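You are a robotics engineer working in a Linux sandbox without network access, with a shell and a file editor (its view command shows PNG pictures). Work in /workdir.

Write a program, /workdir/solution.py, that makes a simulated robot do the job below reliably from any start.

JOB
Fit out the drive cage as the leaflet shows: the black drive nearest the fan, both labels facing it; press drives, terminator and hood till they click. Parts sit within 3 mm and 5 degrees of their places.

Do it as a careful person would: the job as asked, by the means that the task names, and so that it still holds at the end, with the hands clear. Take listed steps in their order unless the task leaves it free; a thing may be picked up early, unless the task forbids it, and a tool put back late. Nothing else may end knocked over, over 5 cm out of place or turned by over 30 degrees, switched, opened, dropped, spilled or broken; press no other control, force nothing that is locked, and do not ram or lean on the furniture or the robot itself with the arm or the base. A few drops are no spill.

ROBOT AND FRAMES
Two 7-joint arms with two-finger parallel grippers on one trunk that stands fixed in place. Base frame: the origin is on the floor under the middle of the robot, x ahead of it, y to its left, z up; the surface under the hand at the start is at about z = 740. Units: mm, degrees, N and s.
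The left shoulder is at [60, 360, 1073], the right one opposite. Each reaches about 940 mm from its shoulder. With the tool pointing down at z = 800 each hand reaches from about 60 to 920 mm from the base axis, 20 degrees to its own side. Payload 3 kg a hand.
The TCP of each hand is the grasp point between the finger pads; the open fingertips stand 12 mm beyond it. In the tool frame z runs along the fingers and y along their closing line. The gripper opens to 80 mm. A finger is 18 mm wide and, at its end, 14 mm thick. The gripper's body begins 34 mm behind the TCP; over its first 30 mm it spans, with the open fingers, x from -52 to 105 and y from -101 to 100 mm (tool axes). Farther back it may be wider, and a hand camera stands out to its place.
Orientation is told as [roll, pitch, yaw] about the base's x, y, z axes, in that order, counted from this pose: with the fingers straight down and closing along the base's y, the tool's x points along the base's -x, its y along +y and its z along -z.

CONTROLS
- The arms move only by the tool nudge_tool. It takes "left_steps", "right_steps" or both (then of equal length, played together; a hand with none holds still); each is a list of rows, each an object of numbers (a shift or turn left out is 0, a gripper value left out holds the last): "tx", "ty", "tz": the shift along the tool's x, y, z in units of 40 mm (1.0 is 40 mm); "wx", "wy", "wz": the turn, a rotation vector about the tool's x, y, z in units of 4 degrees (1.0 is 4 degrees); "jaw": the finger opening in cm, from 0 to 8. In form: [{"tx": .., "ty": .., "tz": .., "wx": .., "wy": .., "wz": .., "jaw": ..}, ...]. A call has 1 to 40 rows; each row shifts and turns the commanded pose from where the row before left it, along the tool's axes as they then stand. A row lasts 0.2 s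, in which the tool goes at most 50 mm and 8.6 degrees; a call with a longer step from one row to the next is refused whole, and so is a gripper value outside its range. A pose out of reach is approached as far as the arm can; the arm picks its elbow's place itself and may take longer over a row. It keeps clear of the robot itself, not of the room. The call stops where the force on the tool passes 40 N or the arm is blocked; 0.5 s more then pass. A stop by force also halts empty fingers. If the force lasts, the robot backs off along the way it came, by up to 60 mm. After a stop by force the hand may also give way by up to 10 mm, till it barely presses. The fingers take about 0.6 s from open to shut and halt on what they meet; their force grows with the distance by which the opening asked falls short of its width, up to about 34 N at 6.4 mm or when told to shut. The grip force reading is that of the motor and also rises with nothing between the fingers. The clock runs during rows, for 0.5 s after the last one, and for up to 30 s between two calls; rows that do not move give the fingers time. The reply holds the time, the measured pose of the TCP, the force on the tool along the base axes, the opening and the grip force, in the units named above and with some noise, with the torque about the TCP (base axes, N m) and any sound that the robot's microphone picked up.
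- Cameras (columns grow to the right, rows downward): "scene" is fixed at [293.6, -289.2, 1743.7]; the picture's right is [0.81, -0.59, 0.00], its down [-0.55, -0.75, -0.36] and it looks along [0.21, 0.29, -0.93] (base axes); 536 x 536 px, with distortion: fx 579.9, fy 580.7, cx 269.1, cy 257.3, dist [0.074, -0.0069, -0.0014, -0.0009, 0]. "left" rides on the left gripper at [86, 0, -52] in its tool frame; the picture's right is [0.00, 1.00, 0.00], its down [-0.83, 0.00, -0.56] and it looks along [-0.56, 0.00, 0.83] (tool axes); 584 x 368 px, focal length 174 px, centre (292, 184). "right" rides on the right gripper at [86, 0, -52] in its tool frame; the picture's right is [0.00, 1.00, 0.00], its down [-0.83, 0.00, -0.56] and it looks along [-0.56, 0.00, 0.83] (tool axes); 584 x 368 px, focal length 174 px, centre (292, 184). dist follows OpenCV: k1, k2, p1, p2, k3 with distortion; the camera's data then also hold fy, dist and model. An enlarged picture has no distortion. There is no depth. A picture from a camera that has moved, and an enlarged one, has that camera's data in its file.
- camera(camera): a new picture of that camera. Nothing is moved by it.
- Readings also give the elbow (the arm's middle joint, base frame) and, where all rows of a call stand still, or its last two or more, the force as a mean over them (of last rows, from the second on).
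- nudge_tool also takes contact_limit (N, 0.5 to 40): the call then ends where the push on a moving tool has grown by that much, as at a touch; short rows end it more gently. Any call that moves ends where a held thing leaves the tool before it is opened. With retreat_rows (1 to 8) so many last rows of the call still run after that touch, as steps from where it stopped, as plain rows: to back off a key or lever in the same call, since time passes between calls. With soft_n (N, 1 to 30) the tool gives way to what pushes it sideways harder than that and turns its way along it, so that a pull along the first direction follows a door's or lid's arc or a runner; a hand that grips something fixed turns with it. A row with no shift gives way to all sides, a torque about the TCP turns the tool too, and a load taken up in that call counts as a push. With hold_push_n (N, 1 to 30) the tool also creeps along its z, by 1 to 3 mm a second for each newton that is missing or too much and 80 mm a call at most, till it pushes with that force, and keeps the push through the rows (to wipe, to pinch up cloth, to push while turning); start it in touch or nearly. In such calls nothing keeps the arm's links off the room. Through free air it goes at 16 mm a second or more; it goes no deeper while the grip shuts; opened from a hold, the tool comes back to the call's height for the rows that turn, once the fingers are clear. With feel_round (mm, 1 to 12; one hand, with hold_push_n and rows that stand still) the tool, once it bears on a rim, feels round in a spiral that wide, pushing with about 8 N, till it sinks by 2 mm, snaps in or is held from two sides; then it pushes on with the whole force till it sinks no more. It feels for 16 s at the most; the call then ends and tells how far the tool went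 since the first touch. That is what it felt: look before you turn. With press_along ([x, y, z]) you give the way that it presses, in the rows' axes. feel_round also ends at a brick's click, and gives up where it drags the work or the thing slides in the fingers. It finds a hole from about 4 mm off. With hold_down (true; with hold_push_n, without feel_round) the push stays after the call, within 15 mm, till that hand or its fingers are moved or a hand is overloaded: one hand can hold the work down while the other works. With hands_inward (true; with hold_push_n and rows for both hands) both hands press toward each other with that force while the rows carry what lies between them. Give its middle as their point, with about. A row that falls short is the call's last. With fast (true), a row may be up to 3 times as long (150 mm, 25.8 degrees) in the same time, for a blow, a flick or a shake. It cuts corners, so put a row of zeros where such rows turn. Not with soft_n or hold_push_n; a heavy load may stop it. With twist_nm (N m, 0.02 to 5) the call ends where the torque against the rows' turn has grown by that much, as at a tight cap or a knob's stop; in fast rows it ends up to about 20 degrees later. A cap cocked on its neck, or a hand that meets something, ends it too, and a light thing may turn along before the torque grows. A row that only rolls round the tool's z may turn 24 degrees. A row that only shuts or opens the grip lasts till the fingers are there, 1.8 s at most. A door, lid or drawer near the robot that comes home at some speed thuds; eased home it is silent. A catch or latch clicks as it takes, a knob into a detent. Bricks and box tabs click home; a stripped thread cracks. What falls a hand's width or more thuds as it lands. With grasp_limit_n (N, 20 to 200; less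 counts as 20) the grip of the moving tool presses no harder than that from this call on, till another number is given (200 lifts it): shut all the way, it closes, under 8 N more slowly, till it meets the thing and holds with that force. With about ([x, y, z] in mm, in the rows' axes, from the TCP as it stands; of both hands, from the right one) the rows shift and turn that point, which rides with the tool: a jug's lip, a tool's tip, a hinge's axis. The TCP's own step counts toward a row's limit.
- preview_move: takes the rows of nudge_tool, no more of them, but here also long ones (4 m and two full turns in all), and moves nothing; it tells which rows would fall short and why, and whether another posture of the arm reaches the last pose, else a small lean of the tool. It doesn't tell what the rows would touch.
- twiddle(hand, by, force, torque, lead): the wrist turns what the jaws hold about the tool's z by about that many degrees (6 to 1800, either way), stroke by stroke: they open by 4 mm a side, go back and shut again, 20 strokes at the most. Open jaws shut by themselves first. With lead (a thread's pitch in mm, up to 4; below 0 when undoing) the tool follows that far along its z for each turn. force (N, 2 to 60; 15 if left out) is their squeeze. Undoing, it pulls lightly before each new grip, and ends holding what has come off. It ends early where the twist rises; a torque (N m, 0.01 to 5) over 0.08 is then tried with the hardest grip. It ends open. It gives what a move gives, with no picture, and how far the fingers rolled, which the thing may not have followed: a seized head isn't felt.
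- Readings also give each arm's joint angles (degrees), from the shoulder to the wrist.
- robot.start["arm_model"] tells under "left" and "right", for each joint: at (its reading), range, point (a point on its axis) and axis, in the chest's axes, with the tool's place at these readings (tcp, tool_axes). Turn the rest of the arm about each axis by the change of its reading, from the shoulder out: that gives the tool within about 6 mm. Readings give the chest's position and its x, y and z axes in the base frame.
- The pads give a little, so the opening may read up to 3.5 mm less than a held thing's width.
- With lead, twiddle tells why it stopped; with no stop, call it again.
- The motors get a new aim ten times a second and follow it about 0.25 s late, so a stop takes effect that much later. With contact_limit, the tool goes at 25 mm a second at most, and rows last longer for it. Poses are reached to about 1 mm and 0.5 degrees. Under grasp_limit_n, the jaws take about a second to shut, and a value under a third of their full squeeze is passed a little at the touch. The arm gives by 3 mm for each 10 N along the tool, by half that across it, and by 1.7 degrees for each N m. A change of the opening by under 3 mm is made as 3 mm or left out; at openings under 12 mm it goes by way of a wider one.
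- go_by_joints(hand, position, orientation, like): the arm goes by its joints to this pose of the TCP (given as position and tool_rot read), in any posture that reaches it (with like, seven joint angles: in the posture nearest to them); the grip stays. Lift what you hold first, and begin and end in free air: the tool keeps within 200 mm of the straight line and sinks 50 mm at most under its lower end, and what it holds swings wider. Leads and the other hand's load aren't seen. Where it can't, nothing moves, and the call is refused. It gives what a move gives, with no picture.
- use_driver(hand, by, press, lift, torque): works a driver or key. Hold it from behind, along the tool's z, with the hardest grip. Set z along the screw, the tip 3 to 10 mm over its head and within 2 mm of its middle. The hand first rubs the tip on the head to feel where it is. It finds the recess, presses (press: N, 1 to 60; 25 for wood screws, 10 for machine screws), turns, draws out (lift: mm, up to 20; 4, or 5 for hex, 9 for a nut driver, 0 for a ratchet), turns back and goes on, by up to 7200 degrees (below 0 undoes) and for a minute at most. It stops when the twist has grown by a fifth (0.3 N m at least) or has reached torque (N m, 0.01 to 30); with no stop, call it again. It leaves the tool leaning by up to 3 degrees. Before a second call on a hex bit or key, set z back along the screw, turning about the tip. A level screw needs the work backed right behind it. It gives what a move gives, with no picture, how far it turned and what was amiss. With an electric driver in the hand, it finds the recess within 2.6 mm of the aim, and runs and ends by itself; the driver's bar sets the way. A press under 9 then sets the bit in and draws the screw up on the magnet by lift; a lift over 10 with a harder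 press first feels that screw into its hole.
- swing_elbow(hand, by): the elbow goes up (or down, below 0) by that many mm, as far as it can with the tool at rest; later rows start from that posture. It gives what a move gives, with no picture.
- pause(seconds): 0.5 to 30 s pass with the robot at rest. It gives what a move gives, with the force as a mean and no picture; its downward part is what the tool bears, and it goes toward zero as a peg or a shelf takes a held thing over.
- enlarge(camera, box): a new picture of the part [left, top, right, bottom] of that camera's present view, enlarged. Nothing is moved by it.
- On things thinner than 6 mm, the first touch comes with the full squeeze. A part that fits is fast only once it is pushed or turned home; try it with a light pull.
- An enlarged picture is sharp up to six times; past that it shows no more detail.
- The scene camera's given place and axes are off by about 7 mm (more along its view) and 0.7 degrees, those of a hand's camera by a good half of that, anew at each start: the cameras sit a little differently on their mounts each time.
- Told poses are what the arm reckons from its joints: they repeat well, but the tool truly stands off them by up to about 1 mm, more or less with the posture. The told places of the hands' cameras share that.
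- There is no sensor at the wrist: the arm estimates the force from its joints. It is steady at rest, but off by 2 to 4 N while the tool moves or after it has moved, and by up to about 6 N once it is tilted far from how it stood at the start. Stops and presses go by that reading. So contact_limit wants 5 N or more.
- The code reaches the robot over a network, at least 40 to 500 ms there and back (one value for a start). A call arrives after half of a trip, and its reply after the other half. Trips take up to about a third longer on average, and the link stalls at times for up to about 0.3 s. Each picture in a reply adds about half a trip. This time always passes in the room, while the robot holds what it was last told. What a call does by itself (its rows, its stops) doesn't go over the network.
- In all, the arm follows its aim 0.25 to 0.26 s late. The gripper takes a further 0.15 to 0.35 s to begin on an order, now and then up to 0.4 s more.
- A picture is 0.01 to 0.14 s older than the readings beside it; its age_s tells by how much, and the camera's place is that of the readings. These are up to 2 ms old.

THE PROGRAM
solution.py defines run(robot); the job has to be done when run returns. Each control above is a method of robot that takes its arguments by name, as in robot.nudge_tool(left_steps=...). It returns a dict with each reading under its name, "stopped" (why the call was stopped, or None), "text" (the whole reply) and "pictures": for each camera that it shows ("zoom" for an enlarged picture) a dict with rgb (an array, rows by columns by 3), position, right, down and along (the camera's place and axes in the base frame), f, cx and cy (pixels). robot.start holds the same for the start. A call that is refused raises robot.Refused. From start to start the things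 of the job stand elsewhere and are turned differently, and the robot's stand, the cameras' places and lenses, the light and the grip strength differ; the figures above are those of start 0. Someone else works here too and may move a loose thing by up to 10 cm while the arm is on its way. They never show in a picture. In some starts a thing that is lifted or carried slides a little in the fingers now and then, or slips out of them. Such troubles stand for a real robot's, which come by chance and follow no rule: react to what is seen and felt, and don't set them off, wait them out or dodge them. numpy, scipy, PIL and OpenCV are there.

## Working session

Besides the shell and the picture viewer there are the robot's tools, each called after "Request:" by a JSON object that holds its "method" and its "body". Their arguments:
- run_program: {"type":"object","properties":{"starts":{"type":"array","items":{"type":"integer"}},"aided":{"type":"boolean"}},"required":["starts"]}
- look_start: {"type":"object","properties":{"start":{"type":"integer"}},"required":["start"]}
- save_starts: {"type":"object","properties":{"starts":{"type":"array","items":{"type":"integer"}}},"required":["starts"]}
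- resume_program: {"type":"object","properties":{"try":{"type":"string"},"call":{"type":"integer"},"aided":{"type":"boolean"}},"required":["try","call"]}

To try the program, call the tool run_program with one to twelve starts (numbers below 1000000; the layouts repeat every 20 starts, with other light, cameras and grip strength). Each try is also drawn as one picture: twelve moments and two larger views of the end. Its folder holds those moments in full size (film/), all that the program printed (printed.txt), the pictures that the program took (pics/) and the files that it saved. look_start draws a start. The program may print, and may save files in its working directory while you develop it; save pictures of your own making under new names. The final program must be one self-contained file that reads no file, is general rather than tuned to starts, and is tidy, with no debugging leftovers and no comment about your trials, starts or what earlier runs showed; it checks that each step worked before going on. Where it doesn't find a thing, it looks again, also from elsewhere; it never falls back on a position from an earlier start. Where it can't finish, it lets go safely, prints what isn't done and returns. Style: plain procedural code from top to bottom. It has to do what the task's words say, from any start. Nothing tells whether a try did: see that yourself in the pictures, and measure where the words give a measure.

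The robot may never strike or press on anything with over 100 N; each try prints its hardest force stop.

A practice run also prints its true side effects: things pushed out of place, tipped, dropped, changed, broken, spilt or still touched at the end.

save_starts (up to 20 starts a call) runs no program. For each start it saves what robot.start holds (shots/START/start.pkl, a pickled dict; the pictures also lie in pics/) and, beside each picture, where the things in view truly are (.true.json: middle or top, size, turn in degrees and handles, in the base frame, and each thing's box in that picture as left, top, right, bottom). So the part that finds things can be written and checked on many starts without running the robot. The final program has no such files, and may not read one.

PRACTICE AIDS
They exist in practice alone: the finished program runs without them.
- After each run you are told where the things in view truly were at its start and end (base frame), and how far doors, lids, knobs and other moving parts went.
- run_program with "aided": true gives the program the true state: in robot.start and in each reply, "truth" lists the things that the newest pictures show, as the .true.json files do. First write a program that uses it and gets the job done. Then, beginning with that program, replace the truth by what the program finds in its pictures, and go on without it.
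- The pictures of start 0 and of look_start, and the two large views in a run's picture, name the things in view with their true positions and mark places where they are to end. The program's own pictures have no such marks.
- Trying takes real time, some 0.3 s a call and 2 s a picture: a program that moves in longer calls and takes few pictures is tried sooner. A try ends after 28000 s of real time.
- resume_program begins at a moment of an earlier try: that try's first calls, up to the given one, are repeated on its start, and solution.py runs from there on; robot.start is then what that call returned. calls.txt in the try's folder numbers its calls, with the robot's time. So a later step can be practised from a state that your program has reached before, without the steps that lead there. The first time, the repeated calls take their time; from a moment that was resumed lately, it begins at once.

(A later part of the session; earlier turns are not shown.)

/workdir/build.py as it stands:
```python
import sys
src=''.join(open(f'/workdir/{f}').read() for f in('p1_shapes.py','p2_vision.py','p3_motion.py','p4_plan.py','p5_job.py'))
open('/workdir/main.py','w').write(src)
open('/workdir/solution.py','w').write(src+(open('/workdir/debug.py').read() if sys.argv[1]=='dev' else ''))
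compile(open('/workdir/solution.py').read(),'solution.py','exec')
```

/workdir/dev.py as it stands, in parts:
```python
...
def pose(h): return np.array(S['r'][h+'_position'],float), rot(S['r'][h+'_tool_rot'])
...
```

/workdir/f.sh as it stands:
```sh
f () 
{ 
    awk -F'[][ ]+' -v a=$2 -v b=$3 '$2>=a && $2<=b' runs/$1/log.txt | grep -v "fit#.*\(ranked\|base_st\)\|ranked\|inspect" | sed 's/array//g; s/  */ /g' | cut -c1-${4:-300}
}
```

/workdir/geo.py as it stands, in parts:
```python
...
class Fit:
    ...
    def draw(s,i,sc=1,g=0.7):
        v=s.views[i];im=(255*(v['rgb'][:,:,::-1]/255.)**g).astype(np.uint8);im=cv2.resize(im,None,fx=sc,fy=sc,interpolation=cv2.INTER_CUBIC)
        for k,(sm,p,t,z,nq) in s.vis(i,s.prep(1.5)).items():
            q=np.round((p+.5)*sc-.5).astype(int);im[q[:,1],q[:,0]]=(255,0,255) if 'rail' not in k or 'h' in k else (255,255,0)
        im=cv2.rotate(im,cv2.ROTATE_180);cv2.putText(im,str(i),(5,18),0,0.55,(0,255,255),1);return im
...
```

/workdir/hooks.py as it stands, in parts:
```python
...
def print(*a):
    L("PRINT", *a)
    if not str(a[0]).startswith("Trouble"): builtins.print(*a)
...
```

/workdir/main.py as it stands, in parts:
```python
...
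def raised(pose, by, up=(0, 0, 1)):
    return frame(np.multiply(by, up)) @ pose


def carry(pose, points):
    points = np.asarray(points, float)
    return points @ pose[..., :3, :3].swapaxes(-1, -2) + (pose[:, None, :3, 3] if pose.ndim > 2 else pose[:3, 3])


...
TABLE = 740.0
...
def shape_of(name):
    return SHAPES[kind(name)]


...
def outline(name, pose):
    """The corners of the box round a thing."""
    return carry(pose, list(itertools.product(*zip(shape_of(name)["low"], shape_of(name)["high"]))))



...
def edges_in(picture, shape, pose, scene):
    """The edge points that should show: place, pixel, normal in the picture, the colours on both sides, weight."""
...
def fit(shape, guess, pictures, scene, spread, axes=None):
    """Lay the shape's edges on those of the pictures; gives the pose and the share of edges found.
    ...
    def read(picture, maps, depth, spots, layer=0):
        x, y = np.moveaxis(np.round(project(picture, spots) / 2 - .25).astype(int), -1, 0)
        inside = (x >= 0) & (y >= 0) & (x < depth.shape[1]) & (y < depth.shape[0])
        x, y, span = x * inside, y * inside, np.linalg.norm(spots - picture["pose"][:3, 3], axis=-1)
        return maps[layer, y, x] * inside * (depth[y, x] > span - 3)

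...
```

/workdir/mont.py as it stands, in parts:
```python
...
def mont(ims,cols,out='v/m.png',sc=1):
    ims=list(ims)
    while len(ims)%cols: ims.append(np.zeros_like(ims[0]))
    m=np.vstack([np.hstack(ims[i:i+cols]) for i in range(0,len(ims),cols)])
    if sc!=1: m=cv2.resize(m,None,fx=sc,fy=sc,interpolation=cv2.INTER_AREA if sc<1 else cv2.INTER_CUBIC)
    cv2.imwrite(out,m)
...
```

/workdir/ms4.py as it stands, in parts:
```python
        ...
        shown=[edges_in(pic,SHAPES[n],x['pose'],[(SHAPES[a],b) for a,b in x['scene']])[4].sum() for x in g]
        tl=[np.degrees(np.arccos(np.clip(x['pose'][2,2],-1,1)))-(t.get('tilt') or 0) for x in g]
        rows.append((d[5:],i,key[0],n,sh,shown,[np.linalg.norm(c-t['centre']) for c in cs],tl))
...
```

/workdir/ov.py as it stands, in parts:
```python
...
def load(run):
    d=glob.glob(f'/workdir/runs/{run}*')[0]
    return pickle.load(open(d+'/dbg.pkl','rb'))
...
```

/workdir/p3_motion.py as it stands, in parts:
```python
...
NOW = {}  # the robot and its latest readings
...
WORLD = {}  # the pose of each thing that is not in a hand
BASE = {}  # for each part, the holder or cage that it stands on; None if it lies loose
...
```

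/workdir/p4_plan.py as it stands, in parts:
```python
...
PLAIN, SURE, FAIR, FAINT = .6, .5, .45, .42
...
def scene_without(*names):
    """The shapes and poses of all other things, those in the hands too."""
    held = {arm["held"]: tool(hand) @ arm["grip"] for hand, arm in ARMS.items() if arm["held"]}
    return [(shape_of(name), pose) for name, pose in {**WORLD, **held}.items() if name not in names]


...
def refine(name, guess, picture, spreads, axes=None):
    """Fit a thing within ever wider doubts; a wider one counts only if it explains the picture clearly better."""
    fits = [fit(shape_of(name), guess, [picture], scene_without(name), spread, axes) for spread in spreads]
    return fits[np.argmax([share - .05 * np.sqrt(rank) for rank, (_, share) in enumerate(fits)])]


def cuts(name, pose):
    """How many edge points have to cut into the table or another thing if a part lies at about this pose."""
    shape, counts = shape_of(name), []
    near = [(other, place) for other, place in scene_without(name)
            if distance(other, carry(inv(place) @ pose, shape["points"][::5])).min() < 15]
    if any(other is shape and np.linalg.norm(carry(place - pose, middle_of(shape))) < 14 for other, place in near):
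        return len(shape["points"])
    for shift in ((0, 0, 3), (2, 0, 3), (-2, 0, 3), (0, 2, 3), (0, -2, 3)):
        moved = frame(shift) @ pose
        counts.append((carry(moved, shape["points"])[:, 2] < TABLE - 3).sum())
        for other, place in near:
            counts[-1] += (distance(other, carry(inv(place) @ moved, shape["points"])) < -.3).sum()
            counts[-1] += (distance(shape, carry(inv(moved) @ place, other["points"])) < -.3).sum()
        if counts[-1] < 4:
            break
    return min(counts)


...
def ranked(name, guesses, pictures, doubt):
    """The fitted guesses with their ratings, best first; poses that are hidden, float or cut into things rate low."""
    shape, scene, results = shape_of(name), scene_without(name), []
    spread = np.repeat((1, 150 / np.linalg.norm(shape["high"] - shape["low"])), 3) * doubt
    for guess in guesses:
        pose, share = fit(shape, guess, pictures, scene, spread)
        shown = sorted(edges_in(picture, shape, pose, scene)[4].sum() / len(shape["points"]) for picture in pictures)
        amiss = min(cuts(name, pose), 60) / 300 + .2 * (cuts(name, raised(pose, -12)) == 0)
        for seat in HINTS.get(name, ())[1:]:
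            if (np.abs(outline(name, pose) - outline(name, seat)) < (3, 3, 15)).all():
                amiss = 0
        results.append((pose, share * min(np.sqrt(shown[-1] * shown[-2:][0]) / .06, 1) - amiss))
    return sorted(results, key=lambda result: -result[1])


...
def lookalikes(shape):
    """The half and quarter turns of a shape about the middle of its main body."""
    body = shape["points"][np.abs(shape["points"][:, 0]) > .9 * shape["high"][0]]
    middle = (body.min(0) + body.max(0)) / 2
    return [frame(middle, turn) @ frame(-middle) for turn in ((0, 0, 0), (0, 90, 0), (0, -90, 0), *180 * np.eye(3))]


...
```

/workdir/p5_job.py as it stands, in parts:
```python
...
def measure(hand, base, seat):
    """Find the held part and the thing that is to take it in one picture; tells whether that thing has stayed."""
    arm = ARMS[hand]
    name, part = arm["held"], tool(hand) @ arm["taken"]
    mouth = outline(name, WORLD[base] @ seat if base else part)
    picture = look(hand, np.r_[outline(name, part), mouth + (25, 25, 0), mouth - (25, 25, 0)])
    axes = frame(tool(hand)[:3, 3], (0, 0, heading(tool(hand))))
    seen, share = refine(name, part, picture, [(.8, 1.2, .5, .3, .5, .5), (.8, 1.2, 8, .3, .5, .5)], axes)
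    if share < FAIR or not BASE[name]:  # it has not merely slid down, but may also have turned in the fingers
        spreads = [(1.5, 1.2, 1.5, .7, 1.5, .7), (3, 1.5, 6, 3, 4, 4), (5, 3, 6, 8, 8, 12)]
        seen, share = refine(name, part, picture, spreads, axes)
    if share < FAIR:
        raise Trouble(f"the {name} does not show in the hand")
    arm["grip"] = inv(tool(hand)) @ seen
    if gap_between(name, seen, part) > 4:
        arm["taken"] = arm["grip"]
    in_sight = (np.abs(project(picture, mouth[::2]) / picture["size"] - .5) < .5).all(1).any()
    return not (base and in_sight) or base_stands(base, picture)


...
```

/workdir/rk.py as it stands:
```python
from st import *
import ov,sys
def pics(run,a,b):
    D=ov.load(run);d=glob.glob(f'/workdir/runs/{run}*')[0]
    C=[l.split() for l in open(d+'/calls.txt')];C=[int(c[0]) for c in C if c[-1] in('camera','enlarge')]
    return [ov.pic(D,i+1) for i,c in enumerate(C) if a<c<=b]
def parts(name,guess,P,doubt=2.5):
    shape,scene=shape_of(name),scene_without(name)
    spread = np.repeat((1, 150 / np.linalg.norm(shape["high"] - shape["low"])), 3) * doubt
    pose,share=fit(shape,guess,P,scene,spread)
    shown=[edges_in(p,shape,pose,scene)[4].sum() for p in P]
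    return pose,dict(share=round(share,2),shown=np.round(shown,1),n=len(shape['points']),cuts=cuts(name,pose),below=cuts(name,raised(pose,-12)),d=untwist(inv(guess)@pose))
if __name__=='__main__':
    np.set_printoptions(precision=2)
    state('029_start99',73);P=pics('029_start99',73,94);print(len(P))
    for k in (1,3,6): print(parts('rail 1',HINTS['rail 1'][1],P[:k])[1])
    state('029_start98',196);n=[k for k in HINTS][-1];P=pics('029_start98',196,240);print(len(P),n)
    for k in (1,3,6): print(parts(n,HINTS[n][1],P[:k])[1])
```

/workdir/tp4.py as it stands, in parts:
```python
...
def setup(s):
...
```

```bash
cd /workdir && sed -i "s/        tl=\[np.degrees/        shown=list(zip(shown,[cv2.contourArea(cv2.convexHull(project(pic,carry(x['pose'],SHAPES[n]['points'])).astype(np.float32))) for x in g]))\n        tl=[np.degrees/" ms4.py && OMP_NUM_THREADS=1 python3 ms4.py && cat > ms6.py <<'E'
import pickle,numpy as np
R=[r for r in pickle.load(open('ms4.pkl','rb')) if r[5] is not None and max(r[4])>.45 and min(r[6])<4]
def win(r,p,tol,q,tq,k=.05):
    s=np.array(r[4]);w,h=(np.array(r[5])+1e-6).T;return int(np.argmax(s*np.minimum(tol*w/w[0],1)**p*np.minimum(tq*h/h[0],1)**q-k*np.sqrt(np.arange(len(s)))))
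err=lambda r,i:r[6][i]+.5*abs(r[7][i])
for a in((0,1,0,1),(2,1.05,0,1),(0,1,1,1),(0,1,2,1),(0,1,2,1.03),(1,1.05,1,1),(2,1.05,1,1),(2,1.05,1,1.03)):
    out=''
    for who in('measure','check_part','seated'):
        e=np.array([err(r,win(r,*a))-min(err(r,i) for i in range(len(r[4]))) for r in R if r[2]==who]);out+=f' {who} n={len(e)} {e.mean():.3f} {(e>1.5).sum()} {(e>2.5).sum()} |'
    print(a,out)
for r in R:
    b=win(r,0,1,0,1)
    if r[2]=='measure' and b>0: w,h=np.array(r[5]).T;print(r[0],r[1],r[3][:5],b,np.round(r[4],2),np.round(w/w[0],2)[1:],np.round(h/h[0],2)[1:],np.round([err(r,i) for i in range(len(w))],1))
E
python3 ms6.py
```

```text
2864
(0, 1, 0, 1)  measure n=109 0.345 11 6 | check_part n=447 0.464 48 23 | seated n=44 0.946 4 3 |
(2, 1.05, 0, 1)  measure n=109 0.308 8 3 | check_part n=447 0.340 30 6 | seated n=44 0.904 3 3 |
(0, 1, 1, 1)  measure n=109 0.522 14 7 | check_part n=447 0.466 48 23 | seated n=44 0.922 4 3 |
(0, 1, 2, 1)  measure n=109 1.134 25 17 | check_part n=447 0.468 48 23 | seated n=44 0.922 4 3 |
(0, 1, 2, 1.03)  measure n=109 0.998 22 14 | check_part n=447 0.464 48 23 | seated n=44 0.946 4 3 |
(1, 1.05, 1, 1)  measure n=109 0.559 15 7 | check_part n=447 0.426 42 18 | seated n=44 0.881 3 3 |
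(2, 1.05, 1, 1)  measure n=109 0.607 16 8 | check_part n=447 0.341 30 6 | seated n=44 0.881 3 3 |
(2, 1.05, 1, 1.03)  measure n=109 0.332 9 3 | check_part n=447 0.340 30 6 | seated n=44 0.904 3 3 |
033_start112 29 rail 1 [0.49 0.67 0.43] [1.02 1.13] [0.83 0.98] [14.2  1.2 17.7]
033_start112 43 rail 1 [0.6  0.69 0.68] [1. 1.] [0.94 0.94] [2.7 1.1 1.2]
033_start113 52 rail 1 [0.53 0.66 0.65] [1.02 1.04] [0.91 0.91] [4.8 1.5 1.5]
033_start113 56 rail 1 [0.53 0.64 0.63] [0.98 0.98] [0.91 0.93] [5.6 1.3 2.3]
033_start114 29 rail 1 [0.58 0.75 0.75] [0.96 0.96] [0.94 0.94] [3.1 0.3 0.3]
033_start117 98 rail 2 [0.87 0.91 0.94] [1.02 1.3 ] [0.94 0.96] [3.5 2.9 3. ]
033_start120 103 rail 2 [0.74 0.79 0.83] [0.99 1.45] [1.01 1.02] [2.1 1.  0.8]
033_start120 106 rail 2 [0.71 0.76 0.78] [0.97 0.98] [1.01 1.01] [2.6 1.9 1.4]
033_start120 110 rail 1 [0.7  0.76 0.78] [1.01 1.41] [1.01 1.02] [2.  1.3 1.3]
033_start120 114 rail 1 [0.68 0.74 0.76] [0.96 1.04] [1.01 1.01] [1.9 1.3 1. ]
033_start120 118 rail 1 [0.68 0.78 0.77] [1.02 1.43] [1.01 1.01] [3.  1.9 1.6]
033_start120 122 rail 1 [0.69 0.75 0.76] [0.96 0.99] [1.01 1.01] [2.4 1.9 1.6]
033_start120 126 rail 1 [0.69 0.74 0.76] [0.99 1.41] [1.01 1.01] [2.4 1.1 0.6]
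033_start120 130 rail 2 [0.71 0.76 0.79] [0.98 1.08] [1.01 1.01] [2.1 1.4 1.1]
033_start120 137 rail 2 [0.6  0.66 0.7 ] [1.02 1.5 ] [1.01 1.02] [1.9 1.1 1.6]
033_start121 61 rail 1 [0.53 0.62 0.63] [0.99 1.  ] [0.92 0.91] [8.7 0.6 1. ]
037_start129 43 rail 1 [0.61 0.69 0.66] [1.02 1.05] [0.95 0.96] [3.5 1.  1.6]
037_start129 47 rail 1 [0.59 0.67 0.67] [0.98 0.99] [0.94 0.95] [3.2 1.  1.7]
037_start130 71 rail 1 [0.68 0.75 0.76] [1.   1.01] [0.95 0.95] [2.7 0.8 0.6]
037_start130 93 silve 1 [0.39 0.85 0.85] [0.99 0.99] [0.88 0.88] [8.7 1.4 1.4]
037_start135 29 rail 1 [0.61 0.74 0.72] [1.03 1.01] [0.9 0.9] [5.5 1.3 1.3]
037_start135 85 silve 1 [0.41 0.8  0.79] [1.2 1.2] [0.83 0.83] [11.9  0.9  0.9]
039_start220 43 rail 1 [0.59 0.74 0.72] [0.96 0.96] [0.89 0.87] [7.3 1.2 0.9]
039_start220 129 fan 1 [0.44 0.82 0.82] [0.99 0.99] [0.88 0.88] [6.1 1.5 1.5]
045_start152 57 rail 1 [0.13 0.8  0.62] [1.06 0.97] [0.85 0.86] [13.8  1.4 10.9]
045_start158 58 rail 1 [0.62 0.67 0.67] [1. 1.] [0.95 0.95] [3.4 1.6 1.7]
045_start158 94 rail 1 [0.5  0.61 0.62] [0.97 0.98] [0.91 0.92] [4.2 1.7 1.7]
046_start166 58 rail 1 [0.57 0.76 0.74] [0.98 0.98] [0.88 0.88] [7.6 0.7 0.7]
046_start167 50 rail 1 [0.54 0.65 0.66] [0.99 0.98] [0.9  0.91] [7.4 1.8 2. ]
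046_start167 172 termi 1 [0.72 0.78 0.75] [0.59 0.96] [0.86 0.95] [1.8 4.4 2.1]
046_start169 37 rail 1 [0.41 0.7  0.71] [0.84 0.84] [1.47 1.47] [4.5 1.2 1.2]
046_start169 157 termi 1 [0.73 0.84 0.78] [0.94 0.92] [0.87 0.86] [3.1 4.7 4.2]
046_start169 177 termi 1 [0.75 0.82 0.58] [0.92 2.37] [1.06 1.06] [6.5 4.1 6.8]
046_start169 193 termi 1 [0.67 0.75 0.72] [0.45 0.99] [0.95 0.9 ] [4.6 4.2 7. ]
046_start169 205 termi 1 [0.77 0.82 0.63] [0.57 1.04] [0.98 1.11] [3.5 3.8 2. ]
046_start169 209 termi 1 [0.75 0.87 0.8 ] [0.85 1.52] [0.97 0.95] [4.3 3.  5.5]
046_start169 213 termi 1 [0.7  0.82 0.84] [1.92 1.27] [1.03 0.99] [3.7 3.3 3.2]
046_start169 225 termi 1 [0.57 0.82 0.84] [0.95 0.98] [0.9 0.9] [5.2 2.7 3.1]
046_start171 45 rail 1 [0.53 0.77 0.77] [0.98 0.98] [1.03 1.03] [3.6 1.9 1.9]
046_start171 137 hood 2 [0.45 0.62 0.75] [1.1  1.43] [0.89 0.84] [18.3  2.8  2. ]
048_start231 43 rail 1 [0.59 0.75 0.75] [0.98 0.97] [0.92 0.92] [4.3 0.7 0.5]
048_start231 134 filte 1 [0.43 0.83 0.83] [1.07 1.06] [0.74 0.74] [14.7  0.9  1.1]
048_start236 71 rail 1 [0.63 0.71 0.72] [0.94 0.94] [0.93 0.94] [4.4 1.4 2.1]
048_start236 99 black 1 [0.27 0.81 0.81] [1.03 1.03] [0.82 0.82] [10.9  2.9  2.9]
048_start238 29 rail 1 [0.47 0.59 0.59] [1.   0.99] [0.89 0.89] [8.3 1.7 1.8]
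048_start238 85 silve 1 [0.51 0.84 0.83] [0.98 0.98] [0.93 0.93] [4.4 1.2 1.2]
048_start239 57 rail 2 [0.74 0.73 0.82] [0.99 0.77] [1.   0.91] [1.4 1.4 5. ]
049_start239 65 rail 1 [0.67 0.84] [1.31] [0.9] [4.1 1.6]
049_start240 32 rail 1 [0.53 0.67] [0.98] [0.93] [4.3 0.9]
049_start240 44 rail 1 [0.47 0.62] [0.92] [0.9] [5.6 1.2]
049_start242 51 rail 1 [0.7  0.75 0.76] [1.02 1.02] [1. 1.] [3.2 1.9 2. ]
049_start249 60 rail 1 [0.56 0.61] [1.01] [0.93] [4.3 2.3]
051_start261 19 termi 1 [0.74 0.86 0.87] [0.97 0.97] [0.86 0.86] [4.  5.9 5.9]
051_start261 65 termi 2 [0.74 0.73 0.82] [0.6  0.61] [0.83 0.82] [3.4 6.7 6.2]
051_start261 117 termi 1 [0.78 0.84 0.83] [1.05 1.05] [0.86 0.86] [3.2 6.4 6.6]
051_start261 169 termi 1 [0.53 0.86 0.86] [0.92 0.97] [0.86 0.86] [5.  4.8 5.6]
```

```bash
cd /workdir && python3 - <<'E'
s=open('p5_job.py').read()
old=s[s.index("    if share < FAIR or not BASE[name]:  #"):s.index("        spreads = [(1.5, 1.2, 1.5, .7")]
new='''    # It may have turned as well as slid, above all if it lay loose; but on a short part a small turn cannot be told.
    if share < (FAIR if BASE[name] else PLAIN if shape_of(name)["high"][2] < 40 else np.inf):
'''
open('p5_job.py','w').write(s.replace(old,new))
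s=open('p4_plan.py').read()
old=s[s.index('    fits = [fit(shape_of(name), guess, [picture], scene_without(name), spread, axes) for spread in spreads]'):s.index('\n\ndef cuts')]
new='''    shape, scene = shape_of(name), scene_without(name)
    fits = [fit(shape, guess, [picture], scene, spread, axes) for spread in spreads]
    shown = np.array([edges_in(picture, shape, pose, scene)[4].sum() + 1 for pose, _ in fits])
    merits = [share for _, share in fits] * np.minimum(1.05 * shown / shown[0], 1) ** 2  # hiding edges is no merit
    return fits[np.argmax(merits - .05 * np.sqrt(range(len(fits))))]
'''
s=s.replace(old,new)
old='''        amiss = min(cuts(name, pose), 60) / 300 + .2 * (cuts(name, raised(pose, -12)) == 0)
'''
new='''        sunk = carry(pose, shape["points"])[:, 2].min() < TABLE - doubt - 1
        amiss = max(min(cuts(name, pose), 60) / 300, .15 * sunk) + .2 * (cuts(name, raised(pose, -12)) == 0)
'''
assert old in s;s=s.replace(old,new)
open('p4_plan.py','w').write(s)
E
python3 build.py dev; . ./f.sh; awk -F'[][ ]+' '$2>=39 && $2<=50' runs/051_start261/log.txt | grep "ranked" | sed 's/array//g; s/  */ /g' | cut -c1-330; cat > ud.py <<'E'
from rk import *
S=pickle.load(open('/workdir/runs/051_start261/state_49.pkl','rb'));setup(1)
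for k in('ARMS','WORLD','BASE','HINTS'): globals()[k].clear();globals()[k].update(S[k])
NOW.update(S['keep']);n='terminator'
P=pics('051_start261',39,49)[-3:];pose=WORLD[n]
for p,r in ranked(n,[pose@t for t in lookalikes(shape_of(n))],P,2.5): print(round(r,2),outline(n,p).mean(0),p[2,:3],round(carry(p,shape_of(n)['points'])[:,2].min(),1))
ov.mont([ov.draw(p,[],1) for p in P],3)
E
OMP_NUM_THREADS=1 python3 ud.py
```

```text
[ 42 905] ranked -> (9, [(0.57, 'err [-5.67 8.27 7.34] tilt 19/180 at [ 619'), (0.57, 'err [-5.66 8.3 7.39] tilt 19/180 at [ 619'), (0.53, 'err [-5.58 8.34 7.48] tilt 19/180 at [ 619'), (0.53, 'err [-5.56 8.31 7.42] tilt 19/180 at [ 619')])
[ 49 919] ranked -> (2, [(0.64, 'err [-0.23 1.18 0.93] tilt 180/180 at [ 62'), (0.38, 'err [-0.82 6.36 -0.97] tilt 15/180 at [ 624')])
[ 49 919] ranked -> (6, [(0.65, 'err [-0.24 1.08 -5.28] tilt 1/180 at [ 625.'), (0.65, 'err [-0.24 1.08 -5.29] tilt 1/180 at [ 625.'), (0.63, 'err [-0.24 1.18 0.95] tilt 180/180 at [ 62'), (0.63, 'err [-0.24 1.18 0.95] tilt 180/180 at [ 62')])
0.65 [ 625.1 -670.6  760.4] [-0.  0. -1.] 741.7
0.65 [ 625.1 -670.6  760.4] [ 0. -0. -1.] 741.7
0.47 [ 625.1 -670.8  753.6] [0. 0. 1.] 735.1
0.44 [ 625.1 -670.8  753.5] [-0. -0.  1.] 735.0
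0.31 [ 620.5 -666.3  753.9] [-1.  -0.1 -0.2] 740.5
0.25 [ 628.8 -670.9  750.4] [1. 0. 0.] 741.9
```

View /workdir/v/m.png

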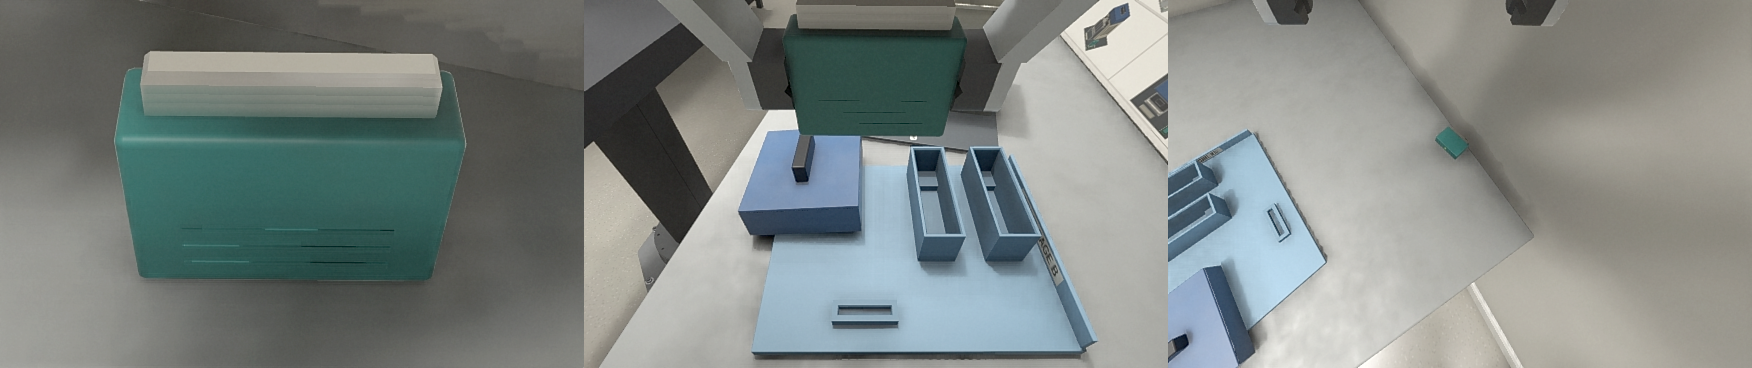

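```bash
cd /workdir && ls && cat RESUME && cat build.py && wc -l p*_*.py solution.py && diff <(cat bak_c12a/p3*.py 2>/dev/null) p3*.py | head -80; ls bak_c12a
```

```text
CANDS
RESUME
__pycache__
bak020
bak_c10a
bak_c10b
bak_c11a
bak_c11b
bak_c12a
bak_c6a
bak_c7a
bak_c8a
build.py
c1.py
c2.py
c3.py
c4.py
c5.py
c6.py
c7.py
crop.py
d1.py
d2.py
d3.py
d4.py
d5.py
d6.py
debug.py
dev.py
dg.py
e.py
e1.py
e10.py
e11.py
e12.py
e2.py
e3.py
e9.py
ed.py
f.sh
fit1.py
fit2.py
fit3.py
fit4.py
found_a.pkl
found_b.pkl
geo.py
hooks.py
lg.py
loc.py
lost.pkl
lost.py
main.py
mm.sh
models.py
mont.py
ms.pkl
ms.py
ms2.py
ms3.py
ms4.pkl
ms4.py
ms5.py
ms6.py
ms_l.pkl
mv.py
o1.txt
o2.txt
old_main.py
ov.py
p1_shapes.py
p2_vision.py
p3_motion.py
p4_plan.py
p5_job.py
pics
q1.py
q2.py
q3.py
r1.py
r2.py
refit.py
rk.py
rp.py
runs
shots
solution.py
sp.py
st.py
start0
t.py
t2.py
t3.py
t4.py
t5.py
t6.py
tp.py
tp2.py
tp3.py
tp4.py
tr.py
truth.py
tv.py
tv2.py
tv3.py
tv4.py
ud.py
v
vis.py
w1.py
w2.py
w3.py
wl.py
x1.pkl
x2.pkl
x3.pkl
x4.pkl
x_a.py
x_b.py
x_c.py
x_d.py
x_e.py
x_f.py
x_g.py
x_h.py
x_i.py
restore("/workdir/runs/049_start241/state_287.pkl")
for h, arm in ARMS.items():
    shot = call("camera", camera=h)["pictures"][h]
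    ground = np.median(shot["rgb"], (0, 1)) + 1
    arm.update(aim=tool(h), camera=inv(tool(h)) @ camera_pose(shot), mount=np.eye(4), lens={k: shot[k] for k in ("f", "cx", "cy")}, size=np.array(shot["rgb"].shape[1::-1]), balance=np.float32((1.02, 1, .94) * (ground[1] / ground)), clarity=.8, held=None)
    calibrate(h) if h == "right" else None
WORLD["terminator"], BASE["terminator"] = frame((620, -560, 746.2)), None
for name in ("terminator", "hood"):
    for _ in range(6):
        empty_hands()
        if attempt(install, name, SEATS[name]): break
for hand in ARMS: attempt(park, hand)
import sys
src=''.join(open(f'/workdir/{f}').read() for f in('p1_shapes.py','p2_vision.py','p3_motion.py','p4_plan.py','p5_job.py'))
open('/workdir/main.py','w').write(src)
open('/workdir/solution.py','w').write(src+(open('/workdir/debug.py').read() if sys.argv[1]=='dev' else ''))
compile(open('/workdir/solution.py').read(),'solution.py','exec')
   260 p1_shapes.py
   282 p2_vision.py
   264 p3_motion.py
   516 p4_plan.py
   337 p5_job.py
  1722 solution.py
  3381 total
197c197
<     """The pose, raised so that the hand and its load (name and grip) pass over all things."""
---
>     """The pose, shifted so that the hand and its load (name and grip) pass over all things and clear of the wall."""
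199c199
<     return raised(pose, max(ceiling() - carry(pose, points)[:, 2].min(), 0))
---
>     return frame(np.maximum((-np.inf, NOW["wall"], ceiling()) - carry(pose, points).min(0), 0)) @ pose
p1_shapes.py
p2_vision.py
p3_motion.py
p4_plan.py
p5_job.py
solution.py
```

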